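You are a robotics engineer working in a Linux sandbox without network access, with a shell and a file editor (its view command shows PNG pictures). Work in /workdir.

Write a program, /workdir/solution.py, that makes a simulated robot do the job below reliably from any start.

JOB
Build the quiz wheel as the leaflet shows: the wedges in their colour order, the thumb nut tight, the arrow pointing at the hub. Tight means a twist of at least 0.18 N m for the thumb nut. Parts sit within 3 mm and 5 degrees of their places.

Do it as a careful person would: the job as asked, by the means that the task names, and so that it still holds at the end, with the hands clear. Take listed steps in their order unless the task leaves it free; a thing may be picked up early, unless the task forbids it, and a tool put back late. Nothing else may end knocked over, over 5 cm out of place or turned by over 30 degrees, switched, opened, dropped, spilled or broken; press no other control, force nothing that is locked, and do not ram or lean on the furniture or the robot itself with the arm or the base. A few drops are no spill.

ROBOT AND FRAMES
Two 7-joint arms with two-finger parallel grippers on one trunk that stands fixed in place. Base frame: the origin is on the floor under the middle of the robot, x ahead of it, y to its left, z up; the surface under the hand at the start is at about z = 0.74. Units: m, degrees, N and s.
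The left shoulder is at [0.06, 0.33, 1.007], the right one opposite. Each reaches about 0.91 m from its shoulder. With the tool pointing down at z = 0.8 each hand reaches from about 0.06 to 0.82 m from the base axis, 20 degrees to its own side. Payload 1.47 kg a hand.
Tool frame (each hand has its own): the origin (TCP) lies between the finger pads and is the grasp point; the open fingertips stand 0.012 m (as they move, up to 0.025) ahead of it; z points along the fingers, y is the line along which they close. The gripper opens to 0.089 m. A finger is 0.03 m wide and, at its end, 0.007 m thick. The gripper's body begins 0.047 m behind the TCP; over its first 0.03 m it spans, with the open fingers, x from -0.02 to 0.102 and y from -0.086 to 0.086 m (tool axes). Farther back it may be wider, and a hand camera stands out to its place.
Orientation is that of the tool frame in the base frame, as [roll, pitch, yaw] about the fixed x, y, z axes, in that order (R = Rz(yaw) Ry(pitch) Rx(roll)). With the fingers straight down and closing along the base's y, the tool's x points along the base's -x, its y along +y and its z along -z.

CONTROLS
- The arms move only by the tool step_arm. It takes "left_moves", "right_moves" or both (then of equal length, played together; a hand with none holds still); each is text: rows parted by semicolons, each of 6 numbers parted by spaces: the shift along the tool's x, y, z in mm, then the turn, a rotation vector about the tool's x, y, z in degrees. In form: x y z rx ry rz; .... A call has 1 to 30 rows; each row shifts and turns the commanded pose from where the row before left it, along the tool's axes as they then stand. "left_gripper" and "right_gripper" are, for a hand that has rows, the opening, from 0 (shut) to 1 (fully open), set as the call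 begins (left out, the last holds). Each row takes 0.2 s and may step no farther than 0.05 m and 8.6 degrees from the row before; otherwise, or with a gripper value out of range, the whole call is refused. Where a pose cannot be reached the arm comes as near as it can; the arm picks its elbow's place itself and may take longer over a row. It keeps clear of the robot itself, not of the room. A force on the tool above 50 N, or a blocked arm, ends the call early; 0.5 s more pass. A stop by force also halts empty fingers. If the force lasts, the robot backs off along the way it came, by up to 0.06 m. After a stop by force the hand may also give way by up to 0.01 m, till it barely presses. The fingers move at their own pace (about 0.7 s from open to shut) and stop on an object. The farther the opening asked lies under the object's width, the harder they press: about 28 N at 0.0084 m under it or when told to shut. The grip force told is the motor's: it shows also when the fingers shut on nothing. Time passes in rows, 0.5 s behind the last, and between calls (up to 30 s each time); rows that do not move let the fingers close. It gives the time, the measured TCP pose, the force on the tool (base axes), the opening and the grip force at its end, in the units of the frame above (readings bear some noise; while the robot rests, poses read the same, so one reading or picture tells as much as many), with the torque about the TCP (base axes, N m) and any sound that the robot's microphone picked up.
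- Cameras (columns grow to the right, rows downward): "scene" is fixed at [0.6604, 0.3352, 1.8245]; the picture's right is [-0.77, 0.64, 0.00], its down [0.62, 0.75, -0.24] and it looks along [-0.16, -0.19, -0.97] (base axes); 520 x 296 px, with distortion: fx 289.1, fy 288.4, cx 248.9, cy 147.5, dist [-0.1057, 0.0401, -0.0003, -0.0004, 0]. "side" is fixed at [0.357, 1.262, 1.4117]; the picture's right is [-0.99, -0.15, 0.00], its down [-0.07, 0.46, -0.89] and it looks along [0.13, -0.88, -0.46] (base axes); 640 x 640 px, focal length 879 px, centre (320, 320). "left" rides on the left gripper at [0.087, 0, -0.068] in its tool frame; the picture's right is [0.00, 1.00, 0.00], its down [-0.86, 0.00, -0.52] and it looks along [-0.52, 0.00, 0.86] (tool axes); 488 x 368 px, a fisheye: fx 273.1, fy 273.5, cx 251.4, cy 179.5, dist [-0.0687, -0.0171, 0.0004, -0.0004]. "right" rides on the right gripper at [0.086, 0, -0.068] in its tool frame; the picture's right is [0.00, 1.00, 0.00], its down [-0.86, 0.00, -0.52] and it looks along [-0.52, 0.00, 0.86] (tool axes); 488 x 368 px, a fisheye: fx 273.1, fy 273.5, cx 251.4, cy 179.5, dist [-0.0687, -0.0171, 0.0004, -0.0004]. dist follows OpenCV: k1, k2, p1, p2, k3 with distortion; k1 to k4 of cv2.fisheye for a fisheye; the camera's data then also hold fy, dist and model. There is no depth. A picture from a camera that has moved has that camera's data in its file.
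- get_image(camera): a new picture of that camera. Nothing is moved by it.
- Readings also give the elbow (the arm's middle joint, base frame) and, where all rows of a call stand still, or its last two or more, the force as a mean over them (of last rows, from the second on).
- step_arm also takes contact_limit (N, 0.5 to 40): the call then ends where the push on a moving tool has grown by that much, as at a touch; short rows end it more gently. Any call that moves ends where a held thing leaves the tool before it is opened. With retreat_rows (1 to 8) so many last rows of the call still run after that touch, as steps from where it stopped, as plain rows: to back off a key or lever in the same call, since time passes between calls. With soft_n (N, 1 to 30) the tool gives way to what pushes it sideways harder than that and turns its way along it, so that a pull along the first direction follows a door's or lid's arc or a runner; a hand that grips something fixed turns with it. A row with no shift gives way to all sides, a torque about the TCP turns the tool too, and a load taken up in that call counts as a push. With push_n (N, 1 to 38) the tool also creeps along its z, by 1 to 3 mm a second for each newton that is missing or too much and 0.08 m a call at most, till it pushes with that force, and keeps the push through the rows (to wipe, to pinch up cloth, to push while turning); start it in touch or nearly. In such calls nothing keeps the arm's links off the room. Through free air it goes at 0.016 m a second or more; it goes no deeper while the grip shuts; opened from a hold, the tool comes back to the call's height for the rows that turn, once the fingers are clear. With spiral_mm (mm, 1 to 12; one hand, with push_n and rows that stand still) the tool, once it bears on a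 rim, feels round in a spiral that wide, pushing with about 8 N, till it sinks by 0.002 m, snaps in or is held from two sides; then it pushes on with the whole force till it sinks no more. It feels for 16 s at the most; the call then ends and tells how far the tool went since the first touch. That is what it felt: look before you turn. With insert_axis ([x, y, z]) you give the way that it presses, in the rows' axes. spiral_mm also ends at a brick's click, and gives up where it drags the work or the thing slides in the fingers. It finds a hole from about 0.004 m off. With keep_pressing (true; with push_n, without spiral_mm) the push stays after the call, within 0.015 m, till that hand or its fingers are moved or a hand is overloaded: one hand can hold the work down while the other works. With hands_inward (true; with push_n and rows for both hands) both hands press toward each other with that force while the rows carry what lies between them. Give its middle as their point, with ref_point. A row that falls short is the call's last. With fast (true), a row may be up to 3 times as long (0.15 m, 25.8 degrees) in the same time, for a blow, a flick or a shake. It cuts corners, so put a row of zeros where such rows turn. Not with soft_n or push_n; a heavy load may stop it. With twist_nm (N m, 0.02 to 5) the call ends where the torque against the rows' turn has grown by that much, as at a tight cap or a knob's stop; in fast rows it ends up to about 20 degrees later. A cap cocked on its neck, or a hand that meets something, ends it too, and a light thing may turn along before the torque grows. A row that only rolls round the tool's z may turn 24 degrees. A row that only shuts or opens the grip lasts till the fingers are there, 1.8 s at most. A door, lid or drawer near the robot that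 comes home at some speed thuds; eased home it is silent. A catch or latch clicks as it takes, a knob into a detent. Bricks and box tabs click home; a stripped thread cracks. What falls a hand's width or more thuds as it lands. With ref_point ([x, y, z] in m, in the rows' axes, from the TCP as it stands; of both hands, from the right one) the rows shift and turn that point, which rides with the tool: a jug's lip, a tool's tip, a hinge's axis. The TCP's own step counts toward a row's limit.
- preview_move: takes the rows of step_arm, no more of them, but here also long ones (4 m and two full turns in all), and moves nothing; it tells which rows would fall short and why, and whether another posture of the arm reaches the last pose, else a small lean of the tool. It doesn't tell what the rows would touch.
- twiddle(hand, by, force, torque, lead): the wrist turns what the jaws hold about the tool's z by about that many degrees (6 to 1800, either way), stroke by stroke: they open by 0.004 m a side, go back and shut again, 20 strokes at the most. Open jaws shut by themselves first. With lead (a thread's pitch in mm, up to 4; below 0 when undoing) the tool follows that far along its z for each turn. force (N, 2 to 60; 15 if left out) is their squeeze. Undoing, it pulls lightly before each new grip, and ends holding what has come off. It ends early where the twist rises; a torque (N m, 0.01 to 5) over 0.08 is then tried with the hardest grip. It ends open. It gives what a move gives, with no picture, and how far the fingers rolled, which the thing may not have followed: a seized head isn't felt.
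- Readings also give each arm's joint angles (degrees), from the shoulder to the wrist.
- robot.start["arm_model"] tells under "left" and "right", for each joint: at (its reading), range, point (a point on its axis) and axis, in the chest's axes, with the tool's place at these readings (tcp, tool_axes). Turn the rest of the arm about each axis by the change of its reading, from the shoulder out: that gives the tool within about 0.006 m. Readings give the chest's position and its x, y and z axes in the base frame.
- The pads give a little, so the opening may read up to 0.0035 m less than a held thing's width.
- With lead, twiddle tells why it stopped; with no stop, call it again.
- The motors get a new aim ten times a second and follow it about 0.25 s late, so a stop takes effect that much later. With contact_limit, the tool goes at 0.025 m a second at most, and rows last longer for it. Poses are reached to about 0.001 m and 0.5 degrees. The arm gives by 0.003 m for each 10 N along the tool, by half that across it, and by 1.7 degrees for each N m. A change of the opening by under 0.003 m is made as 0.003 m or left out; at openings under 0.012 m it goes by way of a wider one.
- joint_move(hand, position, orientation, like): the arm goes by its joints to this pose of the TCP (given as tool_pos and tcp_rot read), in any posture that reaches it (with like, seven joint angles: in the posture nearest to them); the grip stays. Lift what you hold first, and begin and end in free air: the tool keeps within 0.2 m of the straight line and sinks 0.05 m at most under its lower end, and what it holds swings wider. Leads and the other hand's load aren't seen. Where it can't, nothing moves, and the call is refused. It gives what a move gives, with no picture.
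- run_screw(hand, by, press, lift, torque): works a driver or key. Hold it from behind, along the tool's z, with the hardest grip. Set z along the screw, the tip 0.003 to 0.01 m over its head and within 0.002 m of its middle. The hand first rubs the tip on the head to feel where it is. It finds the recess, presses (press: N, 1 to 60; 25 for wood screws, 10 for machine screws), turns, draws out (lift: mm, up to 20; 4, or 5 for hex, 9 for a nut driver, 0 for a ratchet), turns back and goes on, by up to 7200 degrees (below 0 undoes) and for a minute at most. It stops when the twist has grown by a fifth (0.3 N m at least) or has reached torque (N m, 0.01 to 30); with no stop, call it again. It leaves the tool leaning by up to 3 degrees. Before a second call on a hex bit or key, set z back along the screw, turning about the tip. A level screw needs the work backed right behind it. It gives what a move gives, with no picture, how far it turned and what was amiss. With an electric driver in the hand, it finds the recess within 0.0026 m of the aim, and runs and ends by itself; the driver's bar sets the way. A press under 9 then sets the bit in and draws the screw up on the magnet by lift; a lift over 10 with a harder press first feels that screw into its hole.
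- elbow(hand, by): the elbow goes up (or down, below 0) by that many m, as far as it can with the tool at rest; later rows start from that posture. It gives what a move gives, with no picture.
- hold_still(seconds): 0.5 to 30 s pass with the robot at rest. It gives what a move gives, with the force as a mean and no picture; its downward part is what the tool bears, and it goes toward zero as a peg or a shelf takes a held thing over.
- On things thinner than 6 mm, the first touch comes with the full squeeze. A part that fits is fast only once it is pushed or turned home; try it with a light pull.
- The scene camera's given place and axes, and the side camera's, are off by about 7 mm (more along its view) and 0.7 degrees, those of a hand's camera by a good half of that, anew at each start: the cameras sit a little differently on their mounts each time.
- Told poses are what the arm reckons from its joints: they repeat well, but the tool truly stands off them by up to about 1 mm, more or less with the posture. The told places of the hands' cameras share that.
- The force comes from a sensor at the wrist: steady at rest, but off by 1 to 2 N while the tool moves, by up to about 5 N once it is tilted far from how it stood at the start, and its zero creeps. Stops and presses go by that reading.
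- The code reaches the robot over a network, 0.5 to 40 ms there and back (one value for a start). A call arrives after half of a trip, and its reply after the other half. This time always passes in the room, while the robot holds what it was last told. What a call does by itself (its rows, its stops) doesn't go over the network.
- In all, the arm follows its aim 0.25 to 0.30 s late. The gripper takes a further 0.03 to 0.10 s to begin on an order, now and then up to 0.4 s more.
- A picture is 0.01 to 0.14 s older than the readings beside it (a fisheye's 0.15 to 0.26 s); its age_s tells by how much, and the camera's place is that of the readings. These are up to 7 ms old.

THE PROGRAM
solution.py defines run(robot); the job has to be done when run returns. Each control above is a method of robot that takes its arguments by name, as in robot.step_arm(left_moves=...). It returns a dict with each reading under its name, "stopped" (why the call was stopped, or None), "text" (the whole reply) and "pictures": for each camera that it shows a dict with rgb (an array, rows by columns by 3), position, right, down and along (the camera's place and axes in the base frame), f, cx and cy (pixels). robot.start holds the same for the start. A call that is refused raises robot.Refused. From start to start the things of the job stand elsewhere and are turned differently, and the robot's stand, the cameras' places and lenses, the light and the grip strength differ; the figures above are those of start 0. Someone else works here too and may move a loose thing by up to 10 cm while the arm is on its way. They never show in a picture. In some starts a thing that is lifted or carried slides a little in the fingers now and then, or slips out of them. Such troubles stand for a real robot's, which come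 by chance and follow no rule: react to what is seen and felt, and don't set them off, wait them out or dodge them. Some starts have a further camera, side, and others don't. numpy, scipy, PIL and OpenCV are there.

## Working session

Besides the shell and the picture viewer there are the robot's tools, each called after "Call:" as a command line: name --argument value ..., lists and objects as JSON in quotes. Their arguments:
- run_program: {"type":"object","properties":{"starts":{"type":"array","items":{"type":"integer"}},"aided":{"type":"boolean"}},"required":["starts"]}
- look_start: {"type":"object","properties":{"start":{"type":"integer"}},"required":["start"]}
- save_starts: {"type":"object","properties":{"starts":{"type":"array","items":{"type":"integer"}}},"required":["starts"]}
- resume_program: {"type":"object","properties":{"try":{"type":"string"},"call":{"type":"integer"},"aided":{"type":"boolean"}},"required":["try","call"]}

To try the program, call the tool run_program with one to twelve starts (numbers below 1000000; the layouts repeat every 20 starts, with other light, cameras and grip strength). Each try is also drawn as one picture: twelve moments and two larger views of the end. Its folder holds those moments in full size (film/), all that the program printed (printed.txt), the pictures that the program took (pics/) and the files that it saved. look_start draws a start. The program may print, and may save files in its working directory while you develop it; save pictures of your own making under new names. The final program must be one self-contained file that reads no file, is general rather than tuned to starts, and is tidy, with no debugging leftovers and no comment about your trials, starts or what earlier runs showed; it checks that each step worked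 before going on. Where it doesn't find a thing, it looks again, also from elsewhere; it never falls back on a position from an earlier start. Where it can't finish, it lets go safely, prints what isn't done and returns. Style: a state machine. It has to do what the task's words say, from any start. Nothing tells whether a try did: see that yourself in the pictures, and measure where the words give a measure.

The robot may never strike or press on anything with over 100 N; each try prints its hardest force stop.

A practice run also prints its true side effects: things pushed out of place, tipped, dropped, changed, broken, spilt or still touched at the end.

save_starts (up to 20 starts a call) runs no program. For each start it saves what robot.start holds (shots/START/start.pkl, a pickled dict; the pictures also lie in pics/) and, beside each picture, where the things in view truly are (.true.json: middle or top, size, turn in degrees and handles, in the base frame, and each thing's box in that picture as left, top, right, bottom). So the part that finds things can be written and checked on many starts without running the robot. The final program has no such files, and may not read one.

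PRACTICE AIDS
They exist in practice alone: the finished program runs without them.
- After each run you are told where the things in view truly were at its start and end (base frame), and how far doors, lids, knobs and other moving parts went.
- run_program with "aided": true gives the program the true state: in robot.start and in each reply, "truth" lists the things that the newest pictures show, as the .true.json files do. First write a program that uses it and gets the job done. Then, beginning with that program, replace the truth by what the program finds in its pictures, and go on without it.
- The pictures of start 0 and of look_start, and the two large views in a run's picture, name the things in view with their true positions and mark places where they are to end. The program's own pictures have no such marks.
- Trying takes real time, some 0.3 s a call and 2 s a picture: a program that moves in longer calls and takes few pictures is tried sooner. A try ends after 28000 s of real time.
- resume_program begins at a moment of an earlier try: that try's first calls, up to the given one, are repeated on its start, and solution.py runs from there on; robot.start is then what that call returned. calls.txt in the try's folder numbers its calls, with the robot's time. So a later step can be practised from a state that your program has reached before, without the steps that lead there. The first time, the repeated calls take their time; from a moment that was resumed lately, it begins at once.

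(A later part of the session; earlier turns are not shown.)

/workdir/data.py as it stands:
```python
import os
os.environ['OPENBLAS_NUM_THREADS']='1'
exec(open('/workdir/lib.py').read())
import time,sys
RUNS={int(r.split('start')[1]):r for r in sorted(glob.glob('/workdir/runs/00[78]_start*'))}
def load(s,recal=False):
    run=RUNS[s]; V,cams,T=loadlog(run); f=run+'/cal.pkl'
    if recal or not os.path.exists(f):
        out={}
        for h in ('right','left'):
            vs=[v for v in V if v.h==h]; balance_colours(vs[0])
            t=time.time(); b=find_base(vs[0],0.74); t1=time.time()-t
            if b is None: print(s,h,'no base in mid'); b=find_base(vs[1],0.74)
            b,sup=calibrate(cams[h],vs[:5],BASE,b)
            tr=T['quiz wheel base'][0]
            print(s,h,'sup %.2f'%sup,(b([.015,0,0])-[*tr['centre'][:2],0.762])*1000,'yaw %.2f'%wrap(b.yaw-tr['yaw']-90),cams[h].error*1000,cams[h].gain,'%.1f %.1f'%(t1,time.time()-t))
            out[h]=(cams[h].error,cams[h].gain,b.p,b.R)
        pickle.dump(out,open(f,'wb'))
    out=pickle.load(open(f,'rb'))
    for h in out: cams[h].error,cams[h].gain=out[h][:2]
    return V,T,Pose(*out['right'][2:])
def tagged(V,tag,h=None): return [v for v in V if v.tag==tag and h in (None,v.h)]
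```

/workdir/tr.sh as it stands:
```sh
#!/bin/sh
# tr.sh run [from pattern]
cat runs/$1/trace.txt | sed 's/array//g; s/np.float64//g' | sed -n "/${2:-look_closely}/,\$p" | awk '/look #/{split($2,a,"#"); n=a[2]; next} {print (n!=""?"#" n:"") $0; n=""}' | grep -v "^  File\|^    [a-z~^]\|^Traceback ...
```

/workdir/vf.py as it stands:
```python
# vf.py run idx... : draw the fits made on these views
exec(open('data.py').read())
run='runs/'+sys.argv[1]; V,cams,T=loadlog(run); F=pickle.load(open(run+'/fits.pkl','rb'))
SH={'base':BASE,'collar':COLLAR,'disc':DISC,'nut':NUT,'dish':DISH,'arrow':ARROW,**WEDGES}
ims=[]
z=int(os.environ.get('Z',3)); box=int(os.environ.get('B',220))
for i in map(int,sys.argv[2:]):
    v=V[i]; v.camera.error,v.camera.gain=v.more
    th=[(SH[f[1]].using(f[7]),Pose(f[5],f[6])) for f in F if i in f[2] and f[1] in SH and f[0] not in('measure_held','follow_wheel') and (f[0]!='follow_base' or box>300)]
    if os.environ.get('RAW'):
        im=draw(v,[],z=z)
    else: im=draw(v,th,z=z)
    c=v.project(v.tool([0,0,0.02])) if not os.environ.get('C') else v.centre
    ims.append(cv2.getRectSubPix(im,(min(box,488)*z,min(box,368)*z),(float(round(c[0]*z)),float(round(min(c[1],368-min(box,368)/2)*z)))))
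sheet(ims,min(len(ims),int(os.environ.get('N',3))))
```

View /workdir/v/a.png

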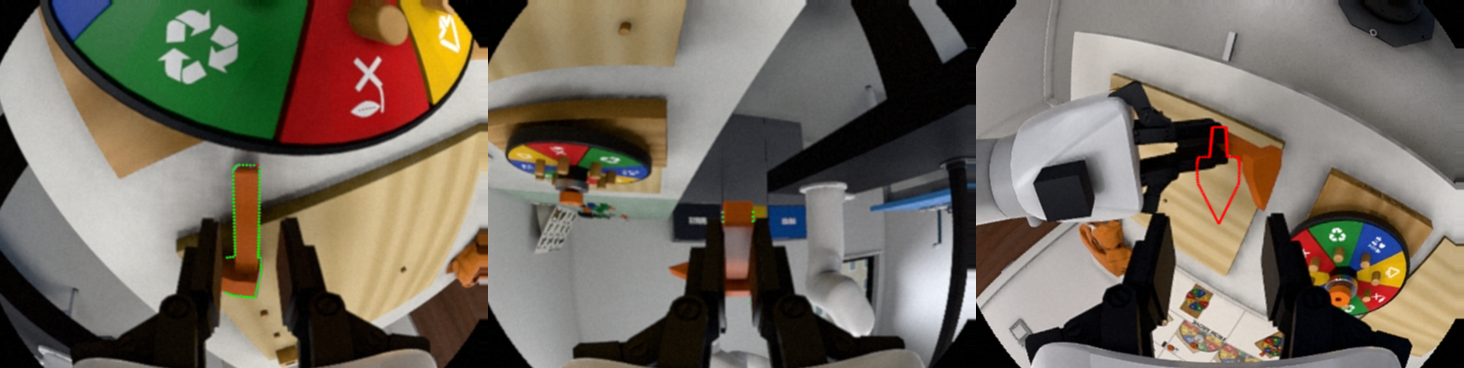

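```bash
cd /workdir; ./tr.sh 018_start116 'STATE COLLAR' 210 | grep -v "follow_wheel" | head -24; echo; ./tr.sh 018_start102 'STATE COLLAR' 210 | grep -v "follow_wheel" | head -50
```

```text
STATE COLLAR call 45 t 81.6
#15  look_closely call 54 cpu 1.9 ('collar', '[423.3 -57.9 751.7] yaw 0.0 tilt 1.9')
  plan_grip call 54 cpu 1.7 ('round', 'cost 0.0 lean 2 roll -82 open 44')
#16   fit take collar sup 0.99 n56 moved [-0.1 -0.5 -0.3] [-0.6 -0.7 -0. ]
   call 60 step_arm right {'contact_limit': 4} ->  [423.9 -58.3 778.4] F [0.3, 0.0, 0.2] T [0.01, 0.04, 0.01] w 0.0437 t 119.6
  take call 61 cpu 0.1 ('collar', 0.0297, ([-0.1,  0. ,  0.2]))
#17   fit measure_held collar sup 0.77 n75 moved [-0.3 -0.6  0.9] [-0.8 -0.4 -0.1]
  measure_held call 66 cpu 0.7 (([-0.7,  0.1, -0.7]), ([-0.8, -0.4,  0.1]), 0.0297)
   fit follow_base group1 sup 1.00 n163 moved [-0.  -0.2  0. ] [-0. -0. -0.]
   call 68 step_arm right {'contact_limit': 5} -> row 14 (right): touch [364.9  82.  829. ] F [0.1, -0.1, 0.0] T [0.0, 0.03, 0.0] w 0.0297 t 132.9
   call 69 step_arm right {'push_n': 10, 'spiral_mm': 5} ->  [355.6  80.5 786.9] F [-5.7, -12.2, 13.2] T [-0.01, 0.1, 0.05] w 0.0297 t 144.1
      text: the right tool went since the first touch: [-0.0091, -0.0019, -0.0006]
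   call 70 step_arm right {'contact_limit': 5} ->  [355.6  80.6 786.8] F [-5.4, -13.0, 15.2] T [-0.04, 0.11, 0.08] w 0.0297 t 145.2
  let_go collar [-9.2 -2.1 -1. ] yaw 98.6 tilt 1.1 F [ -5.4 -13.   15.2] call 70
#18   fit follow_base group1 sup 0.64 n232 moved [-2.6 -2.9  0. ] [-0.   0.   0.4]
   call 80 step_arm right {'contact_limit': 4} -> row 2 (right): touch [361.9  79.  832.9] F [0.0, -0.3, 0.1] T [0.04, 0.04, 0.0] w 0.0189 t 157.7
   call 81 step_arm right {'push_n': 8} ->  [362.2  79.4 830.6] F [-2.2, -1.7, 9.2] T [0.03, 0.2, 0.03] w 0.0189 t 158.8
  feel_top call 81 cpu 0.0 31.7
SETBACK COLLAR the collar is not seated
#19   fit follow_base group1 sup 1.00 n220 moved [-6.2  0.1  0. ] [-0.   0.   0.2]
STATE COLLAR call 88 t 169.7
#21  overlook call 94 cpu 1.5 (([362.,  78., 740.]), '[ 410.4 -192.5  751.5] yaw 0.0 tilt 0.0', {'collar': []})
#23  overlook call 101 cpu 3.0 (([ 320., -210.,  740.]), '[ 410.5 -192.4  751.5] yaw -0.0 tilt 0.0', {'collar': []})
#25  overlook call 107 cpu 4.5 (([280., -40., 740.]), '[ 410.6 -192.6  751.7] yaw -0.1 tilt 0.0', {'collar': [([359.,  80., 766.]), ([ 457., -197.,  772.])]})

STATE COLLAR call 45 t 82.1
#15  look_closely call 55 cpu 1.5 ('collar', '[ 539.1 -242.1  750.2] yaw -0.0 tilt 2.4')
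  plan_grip call 55 cpu 1.2 ('round', 'cost 0.0 lean 2 roll -41 open 44')
#16   fit take collar sup 0.79 n57 moved [ 0.2 -0.2 -0.1] [ 0.1 -0.4  0.1]
   call 61 step_arm right {'contact_limit': 4} ->  [ 539.5 -240.9  777.1] F [-0.5, 0.3, -0.1] T [-0.05, -0.08, 0.02] w 0.0441 t 120.9
  take SETBACK the fingers missed the collar
SETBACK COLLAR the fingers missed the collar
#17   fit follow_base group1 sup 1.00 n221 moved [ 0.1 -0.2 -0. ] [ 0.  0. -0.]
STATE COLLAR call 69 t 133.7
#21   fit review arrow sup 0.49 n175 moved [-0.4  1.6  0.6] [-8.3 -0.6 -6.7]
  look_closely call 89 cpu 4.1 ('collar', '[ 465.4 -270.1  750.1] yaw -0.0 tilt 1.9')
  plan_grip call 89 cpu 1.1 ('round', 'cost 0.0 lean 2 roll 37 open 44')
#22   fit take collar sup 0.99 n56 moved [-0.1  0.3 -0.1] [-0.2  0.4  0. ]
   call 95 step_arm right {'contact_limit': 4} -> row 12 (right): touch [ 465.  -271.5  781.8] F [-0.5, 0.1, 0.2] T [-0.02, -0.09, 0.0] w 0.0441 t 175.5
  take SETBACK something is in the fingers' way at the collar
SETBACK COLLAR something is in the fingers' way at the collar
#23   fit follow_base group1 sup 1.00 n223 moved [-0.2  0.1  0. ] [-0.  0. -0.]
STATE COLLAR call 101 t 185.1
#25  look_closely call 111 cpu 0.6 ('collar', '[ 465.1 -270.3  749.7] yaw -0.0 tilt 0.6')
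  plan_grip call 111 cpu 1.1 ('round', 'cost 0.0 lean 1 roll -23 open 44')
#26   fit take collar sup 0.91 n56 moved [ 0.1  0.1 -0.1] [-0.2 -0.1  0. ]
   call 117 step_arm right {'contact_limit': 4} ->  [ 464.7 -271.   777. ] F [-0.6, 0.4, -0.3] T [-0.06, -0.09, 0.02] w 0.0441 t 209.8
  take call 118 cpu 0.1 ('collar', 0.0296, ([0.4, 0. , 0.7]))
#27   fit measure_held collar sup 0.80 n72 moved [-0.5 -0.2  1.2] [-0.3 -0.1  0.1]
  measure_held call 123 cpu 0.0 (([-0.1, -0. , -0.5]), ([-0.3, -0.1, -0.1]), 0.0296)
   fit follow_base group1 sup 1.00 n151 moved [-0.2 -0.1  0. ] [-0. -0. -0.]
   call 126 step_arm right {'contact_limit': 5} -> row 15 (right): touch [514.  -84.7 827.6] F [-0.6, 0.4, -0.2] T [-0.06, -0.1, 0.01] w 0.0296 t 222.4
   call 127 step_arm right {'push_n': 10, 'spiral_mm': 5} ->  [500.9 -83.3 786.3] F [-6.4, 1.8, 12.8] T [-0.25, 0.01, -0.13] w 0.0296 t 236.6
      text: the right tool went since the first touch: [-0.0131, 0.0013, 0.0001]
   call 128 step_arm right {'contact_limit': 5} -> row 3 (right): touch [501.  -83.4 786.4] F [-0.2, 0.4, 0.0] T [-0.06, -0.07, 0.01] w 0.0296 t 237.7
  let_go collar [-13.1   0.9   0.9] yaw 40.3 tilt 0.1 F [-0.2  0.4  0. ] call 128
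#28   fit follow_base group1 sup 0.63 n212 moved [-0.   1.8 -0. ] [0. 0. 3.]
   call 137 step_arm right {'contact_limit': 4} -> row 3 (right): touch [514.4 -82.3 829.7] F [-0.7, 0.6, 0.8] T [-0.07, -0.09, 0.0] w 0.0191 t 248.6
   call 138 step_arm right {'push_n': 8} ->  [514.7 -81.9 829.5] F [-3.2, 0.2, 8.5] T [-0.07, 0.11, 0.03] w 0.0195 t 249.7
  feel_top call 138 cpu 0.0 33.2
SETBACK COLLAR the collar is not seated
#29   fit follow_base group1 sup 0.59 n224 moved [-0.  -0.2 -0. ] [0. 0. 0.]
#31   fit follow_base group1 sup 1.00 n225 moved [-0.3  0.2  0. ] [ 0.  0. -0.]
STATE COLLAR call 151 t 266.9
#33  overlook call 158 cpu 4.7 (([514., -83., 737.]), '[510.5 175.7 748.4] yaw 87.2 tilt 0.0', {'collar': [([501., -84., 756.]), ([ 544., -386.,  768.])]})
#39  look_closely call 180 cpu 1.6 ('collar', None)
#43  look_closely call 192 cpu 2.2 ('collar', None)
#45  overlook call 198 cpu 4.6 (([ 469., -376.,  737.]), '[ 504.2 -384.   750. ] yaw 4.2 tilt 0.0', {'collar': [([501., -80., 775.]), ([499., -96., 775.])]})
#49   fit look_closely collar sup 0.61 n180 moved [-0.1 -0.   0.7] [-0.2  2.2  0.1]
#51   fit look_closely collar sup 0.68 n195 moved [ 0.4 -0.1  0.8] [ 0.2  1.6 -0.2]
   fit review collar sup 0.28 n98 moved [1.  4.1 7.4] [-2.8 -3.8  0.7]
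  look_closely call 219 cpu 7.0 ('collar', '[500.5 -83.7 760.2] yaw -0.3 tilt 8.9')
  plan_grip call 219 cpu 2.4 ('round', 'cost 6.3 lean 44 roll -119 open 44')
#52   fit take collar sup 0.81 n60 moved [-0.4 -1.8 -0.2] [ 0.1 -0.  -0.1]
   call 226 step_arm right {'contact_limit': 4} -> row 14 (right): touch [503.5 -71.1 790.3] F [-1.5, 0.5, 0.3] T [-0.12, -0.18, 0.17] w 0.0441 t 383.3
```

```bash
cd /workdir; for r in runs/01[78]_*; do echo -n "$r "; grep "learn_base call" $r/trace.txt | sed 's/.*(.\(right\|left\)., .\[ *\([0-9.-]*\) *\([0-9.-]*\) *\([0-9.-]*\) *\].*/\1 \2 \3 \4/' | tr '\n' ' '; grep feel_top $r/trace.txt | awk '{printf "%s ",$NF}'; echo; done; ./tr.sh 018_start100 'STATE WEDGES' 210 | grep -v "follow_wheel" | grep -B9 -A1 "SETBACK WEDGES" | head -50
```

```text
runs/017_start1 right 442.5 105.7 762.1 left 442.7 105.7 761.4 0.4 0.2 0.9 8.4 1.3 0.8 
runs/017_start10 right 420. 31.3 761.3 left 420. 32. 761.8 0.6 0.6 
runs/017_start17 right 558.9 50.2 760.5 left 559. 50.6 762. 0.3 0.7 1.1 7.4 0.3 -6.0 0.6 
runs/017_start18 right 419.8 40.6 762.8 left 421. 39.7 761.9 -0.6 -0.7 0.1 8.4 1.2 0.9 
runs/017_start19 right 399.9 -52.2 761.4 left 399.7 -52.4 761.4 0.7 0.6 1.0 8.7 1.1 
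runs/017_start3 right 501.4 -57.8 762.2 left 500.5 -57.3 761.2 -0.1 -0.0 0.5 7.6 0.6 0.7 
runs/017_start6 right 488. -2.2 761.5 left 487.5 -2.2 760.7 0.7 0.7 1.3 8.3 1.0 2.8 
runs/017_start9 right 482. -64.8 761. left 481.5 -65.7 761.7 1.1 1.1 1.6 8.7 1.6 1.6 
runs/018_start100 right 549.1 41.9 761.1 left 549.4 42.9 760. 0.7 0.9 1.2 8.7 1.9 2.0 
runs/018_start102 right 514.3 -84.7 759.3 left 513.1 -85.4 761.2 33.2 1.9 2.0 2.6 9.7 2.2 4.7 
runs/018_start104 right 554.4 -6. 761.8 left 554.2 -6.1 761.5 0.2 -0.2 0.4 7.7 0.5 4.4 
runs/018_start105 right 462. -13.4 763.2 left 463.7 -12. 763. -1.1 -1.2 -0.5 6.8 -0.5 1.5 
runs/018_start107 right 524.5 3.7 761.9 left 524.2 3.4 760.9 0.5 0.4 0.9 8.6 1.6 1.3 
runs/018_start108 right 572.7 65.9 761.2 left 572.1 65.9 761.7 1.2 1.2 1.9 8.1 0.9 
runs/018_start110 right 419.6 31.5 761.5 left 419.6 32.1 760.7 0.3 0.5 0.9 8.5 1.4 0.8 
runs/018_start112 right 360.9 -61.6 761.4 left 360.5 -61.4 761.4 0.4 0.6 1.1 8.3 1.2 1.3 
runs/018_start113 right 399.3 48. 761.2 left 399.5 48.4 761. 0.5 0.4 1.1 8.7 1.7 1.5 
runs/018_start115 right 547.7 0.7 761. left 547.3 0.9 761.4 0.7 0.5 1.4 8.8 1.5 5.4 
runs/018_start116 right 364.6 81.5 761.8 left 364.2 80.7 761.6 31.7 0.3 0.2 0.7 7.9 0.8 0.6 
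runs/018_start119 right 399.9 -51.6 761.5 left 400.1 -51.8 761.9 0.7 0.6 1.1 8.1 1.2 0.8 
#31  look_closely call 158 cpu 2.1 ('red wedge', '[598.3 493.6 747.1] yaw 25.3 tilt 13.2')
  plan_grip call 158 cpu 0.6 ('round', 'cost 0.1 lean 13 roll -32 open 27')
#32   fit take red sup 0.94 n95 moved [ 0.1  0.5 -0.9] [-0.1 -0.2 -0. ]
   call 164 step_arm left {'contact_limit': 4} -> row 15 (left): touch [597.3 503.7 781.9] F [0.3, 0.5, 0.2] T [-0.16, 0.05, -0.02] w 0.0273 t 275.1
  take call 165 cpu 0.1 ('red wedge', 0.0132, ([-1.1,  0. ,  0. ]))
#33   fit measure_held red sup 0.33 n67 moved [ 0.3  1.2 -0.2] [0.6 0.1 1.8]
  measure_held call 170 cpu 0.7 (([-1.1,  0. ,  0. ]), ([0., 0., 0.]), 0.0128)
   fit follow_base group2 sup 0.82 n224 moved [-0.4 -0.2  0.1] [-0.  -0.   0.1]
   call 174 step_arm left {'contact_limit': 4} -> row 19 (left): touch [547.6  89.8 817. ] F [0.5, 0.3, 0.1] T [-0.1, 0.04, 0.0] w 0.0128 t 292.7
SETBACK WEDGES the red wedge does not go into the dish
#34   fit follow_base group2 sup 0.83 n264 moved [0.9 0.5 0. ] [-0.   0.  -0.1]
STATE WEDGES call 180 t 303.0
#35   fit measure_held red sup 0.30 n66 moved [ 0.   0.5 -0.1] [ 0.3 -0.1 -1.3]
  measure_held call 185 cpu 0.5 (([-1.1,  0. ,  0. ]), ([0., 0., 0.]), 0.0128)
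   fit follow_base group2 sup 0.80 n216 moved [-0.8 -0.3  0.1] [-0.  -0.   0.1]
   call 189 step_arm left {'contact_limit': 4} -> row 21 (left): touch [549.9  91.3 817.2] F [0.2, 0.4, 0.2] T [-0.1, 0.04, 0.0] w 0.0128 t 322.2
SETBACK WEDGES the red wedge does not go into the dish
#36   fit follow_base group2 sup 0.82 n264 moved [0.4 0.2 0. ] [-0.   0.  -0.1]
STATE WEDGES call 195 t 332.5
#37   fit measure_held red sup 0.30 n67 moved [0.3 0.7 0. ] [ 0.2  0.  -1. ]
  measure_held call 200 cpu 0.6 (([-1.1,  0. ,  0. ]), ([0., 0., 0.]), 0.0128)
   fit follow_base group2 sup 0.82 n208 moved [-0.5 -0.1  0.1] [ 0.  -0.   0.1]
   call 204 step_arm left {'contact_limit': 4} -> row 21 (left): touch [553.   91.6 817.3] F [0.0, -1.4, -0.1] T [-0.12, 0.07, -0.01] w 0.0128 t 351.7
SETBACK WEDGES the red wedge does not go into the dish
   call 209 step_arm left {'contact_limit': 4} -> row 10 (left): touch [597.2 500.7 785. ] F [0.2, 0.6, -0.6] T [-0.14, 0.04, -0.02] w 0.0128 t 363.4
```

```bash
cd /workdir; B=340 Z=2 N=2 python3 vf.py 018_start100 32 33; python3 t23.py 018_start100 red; grep -n "lo@\|sup 0.[0-5]" runs/01[78]*/trace.txt | grep "measure_held" | awk '{print $1,$5,$7,$8}' | head -30
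```

```text
runs/018_start100
  #33 red    l nom-true [-0.2  0.7 -1.7] est-true [-1.3  0.7 -1.7] tilt 0/4 base err(tool) [-0.2 -0.1  1.8]  REL [-1.   0.8 -3.4]
  #35 red    l nom-true [-0.6  0.3 -0.4] est-true [-1.7  0.3 -0.4] tilt 0/4 base err(tool) [-0.1 -0.2  1.7]  REL [-1.6  0.5 -2.1]
  #37 red    l nom-true [-0.1 -0.3 -0.3] est-true [-1.2 -0.3 -0.3] tilt 0/6 base err(tool) [-0.1 -0.4  1.6]  REL [-1.1  0.1 -1.8]
  #48 red    l nom-true [-0.3 -0.7 -0.5] est-true [ 0.8 -1.4  0.4] tilt 1/2 base err(tool) [-0.2 -0.2  1.4]  REL [ 1.  -1.2 -1. ]
  #76 red    l nom-true [-0.4 -0.3  0.3] est-true [-0.4 -1.1  1.5] tilt 0/1 base err(tool) [-0.3 -0.4  1.5]  REL [-0.1 -0.7  0.1]
runs/017_start1/trace.txt:375: sup n31 moved
runs/017_start3/trace.txt:206: sup n102 moved
runs/018_start100/trace.txt:93: sup n67 moved
runs/018_start100/trace.txt:103: sup n66 moved
runs/018_start100/trace.txt:113: sup n67 moved
runs/018_start102/trace.txt:197: sup n72 moved
runs/018_start104/trace.txt:330: sup n125 moved
runs/018_start107/trace.txt:33: sup n70 moved
runs/018_start107/trace.txt:123: sup n70 moved
runs/018_start107/trace.txt:194: sup n73 moved
runs/018_start110/trace.txt:360: sup n0 moved
runs/018_start112/trace.txt:97: sup n70 moved
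runs/018_start115/trace.txt:335: sup n108 moved
```

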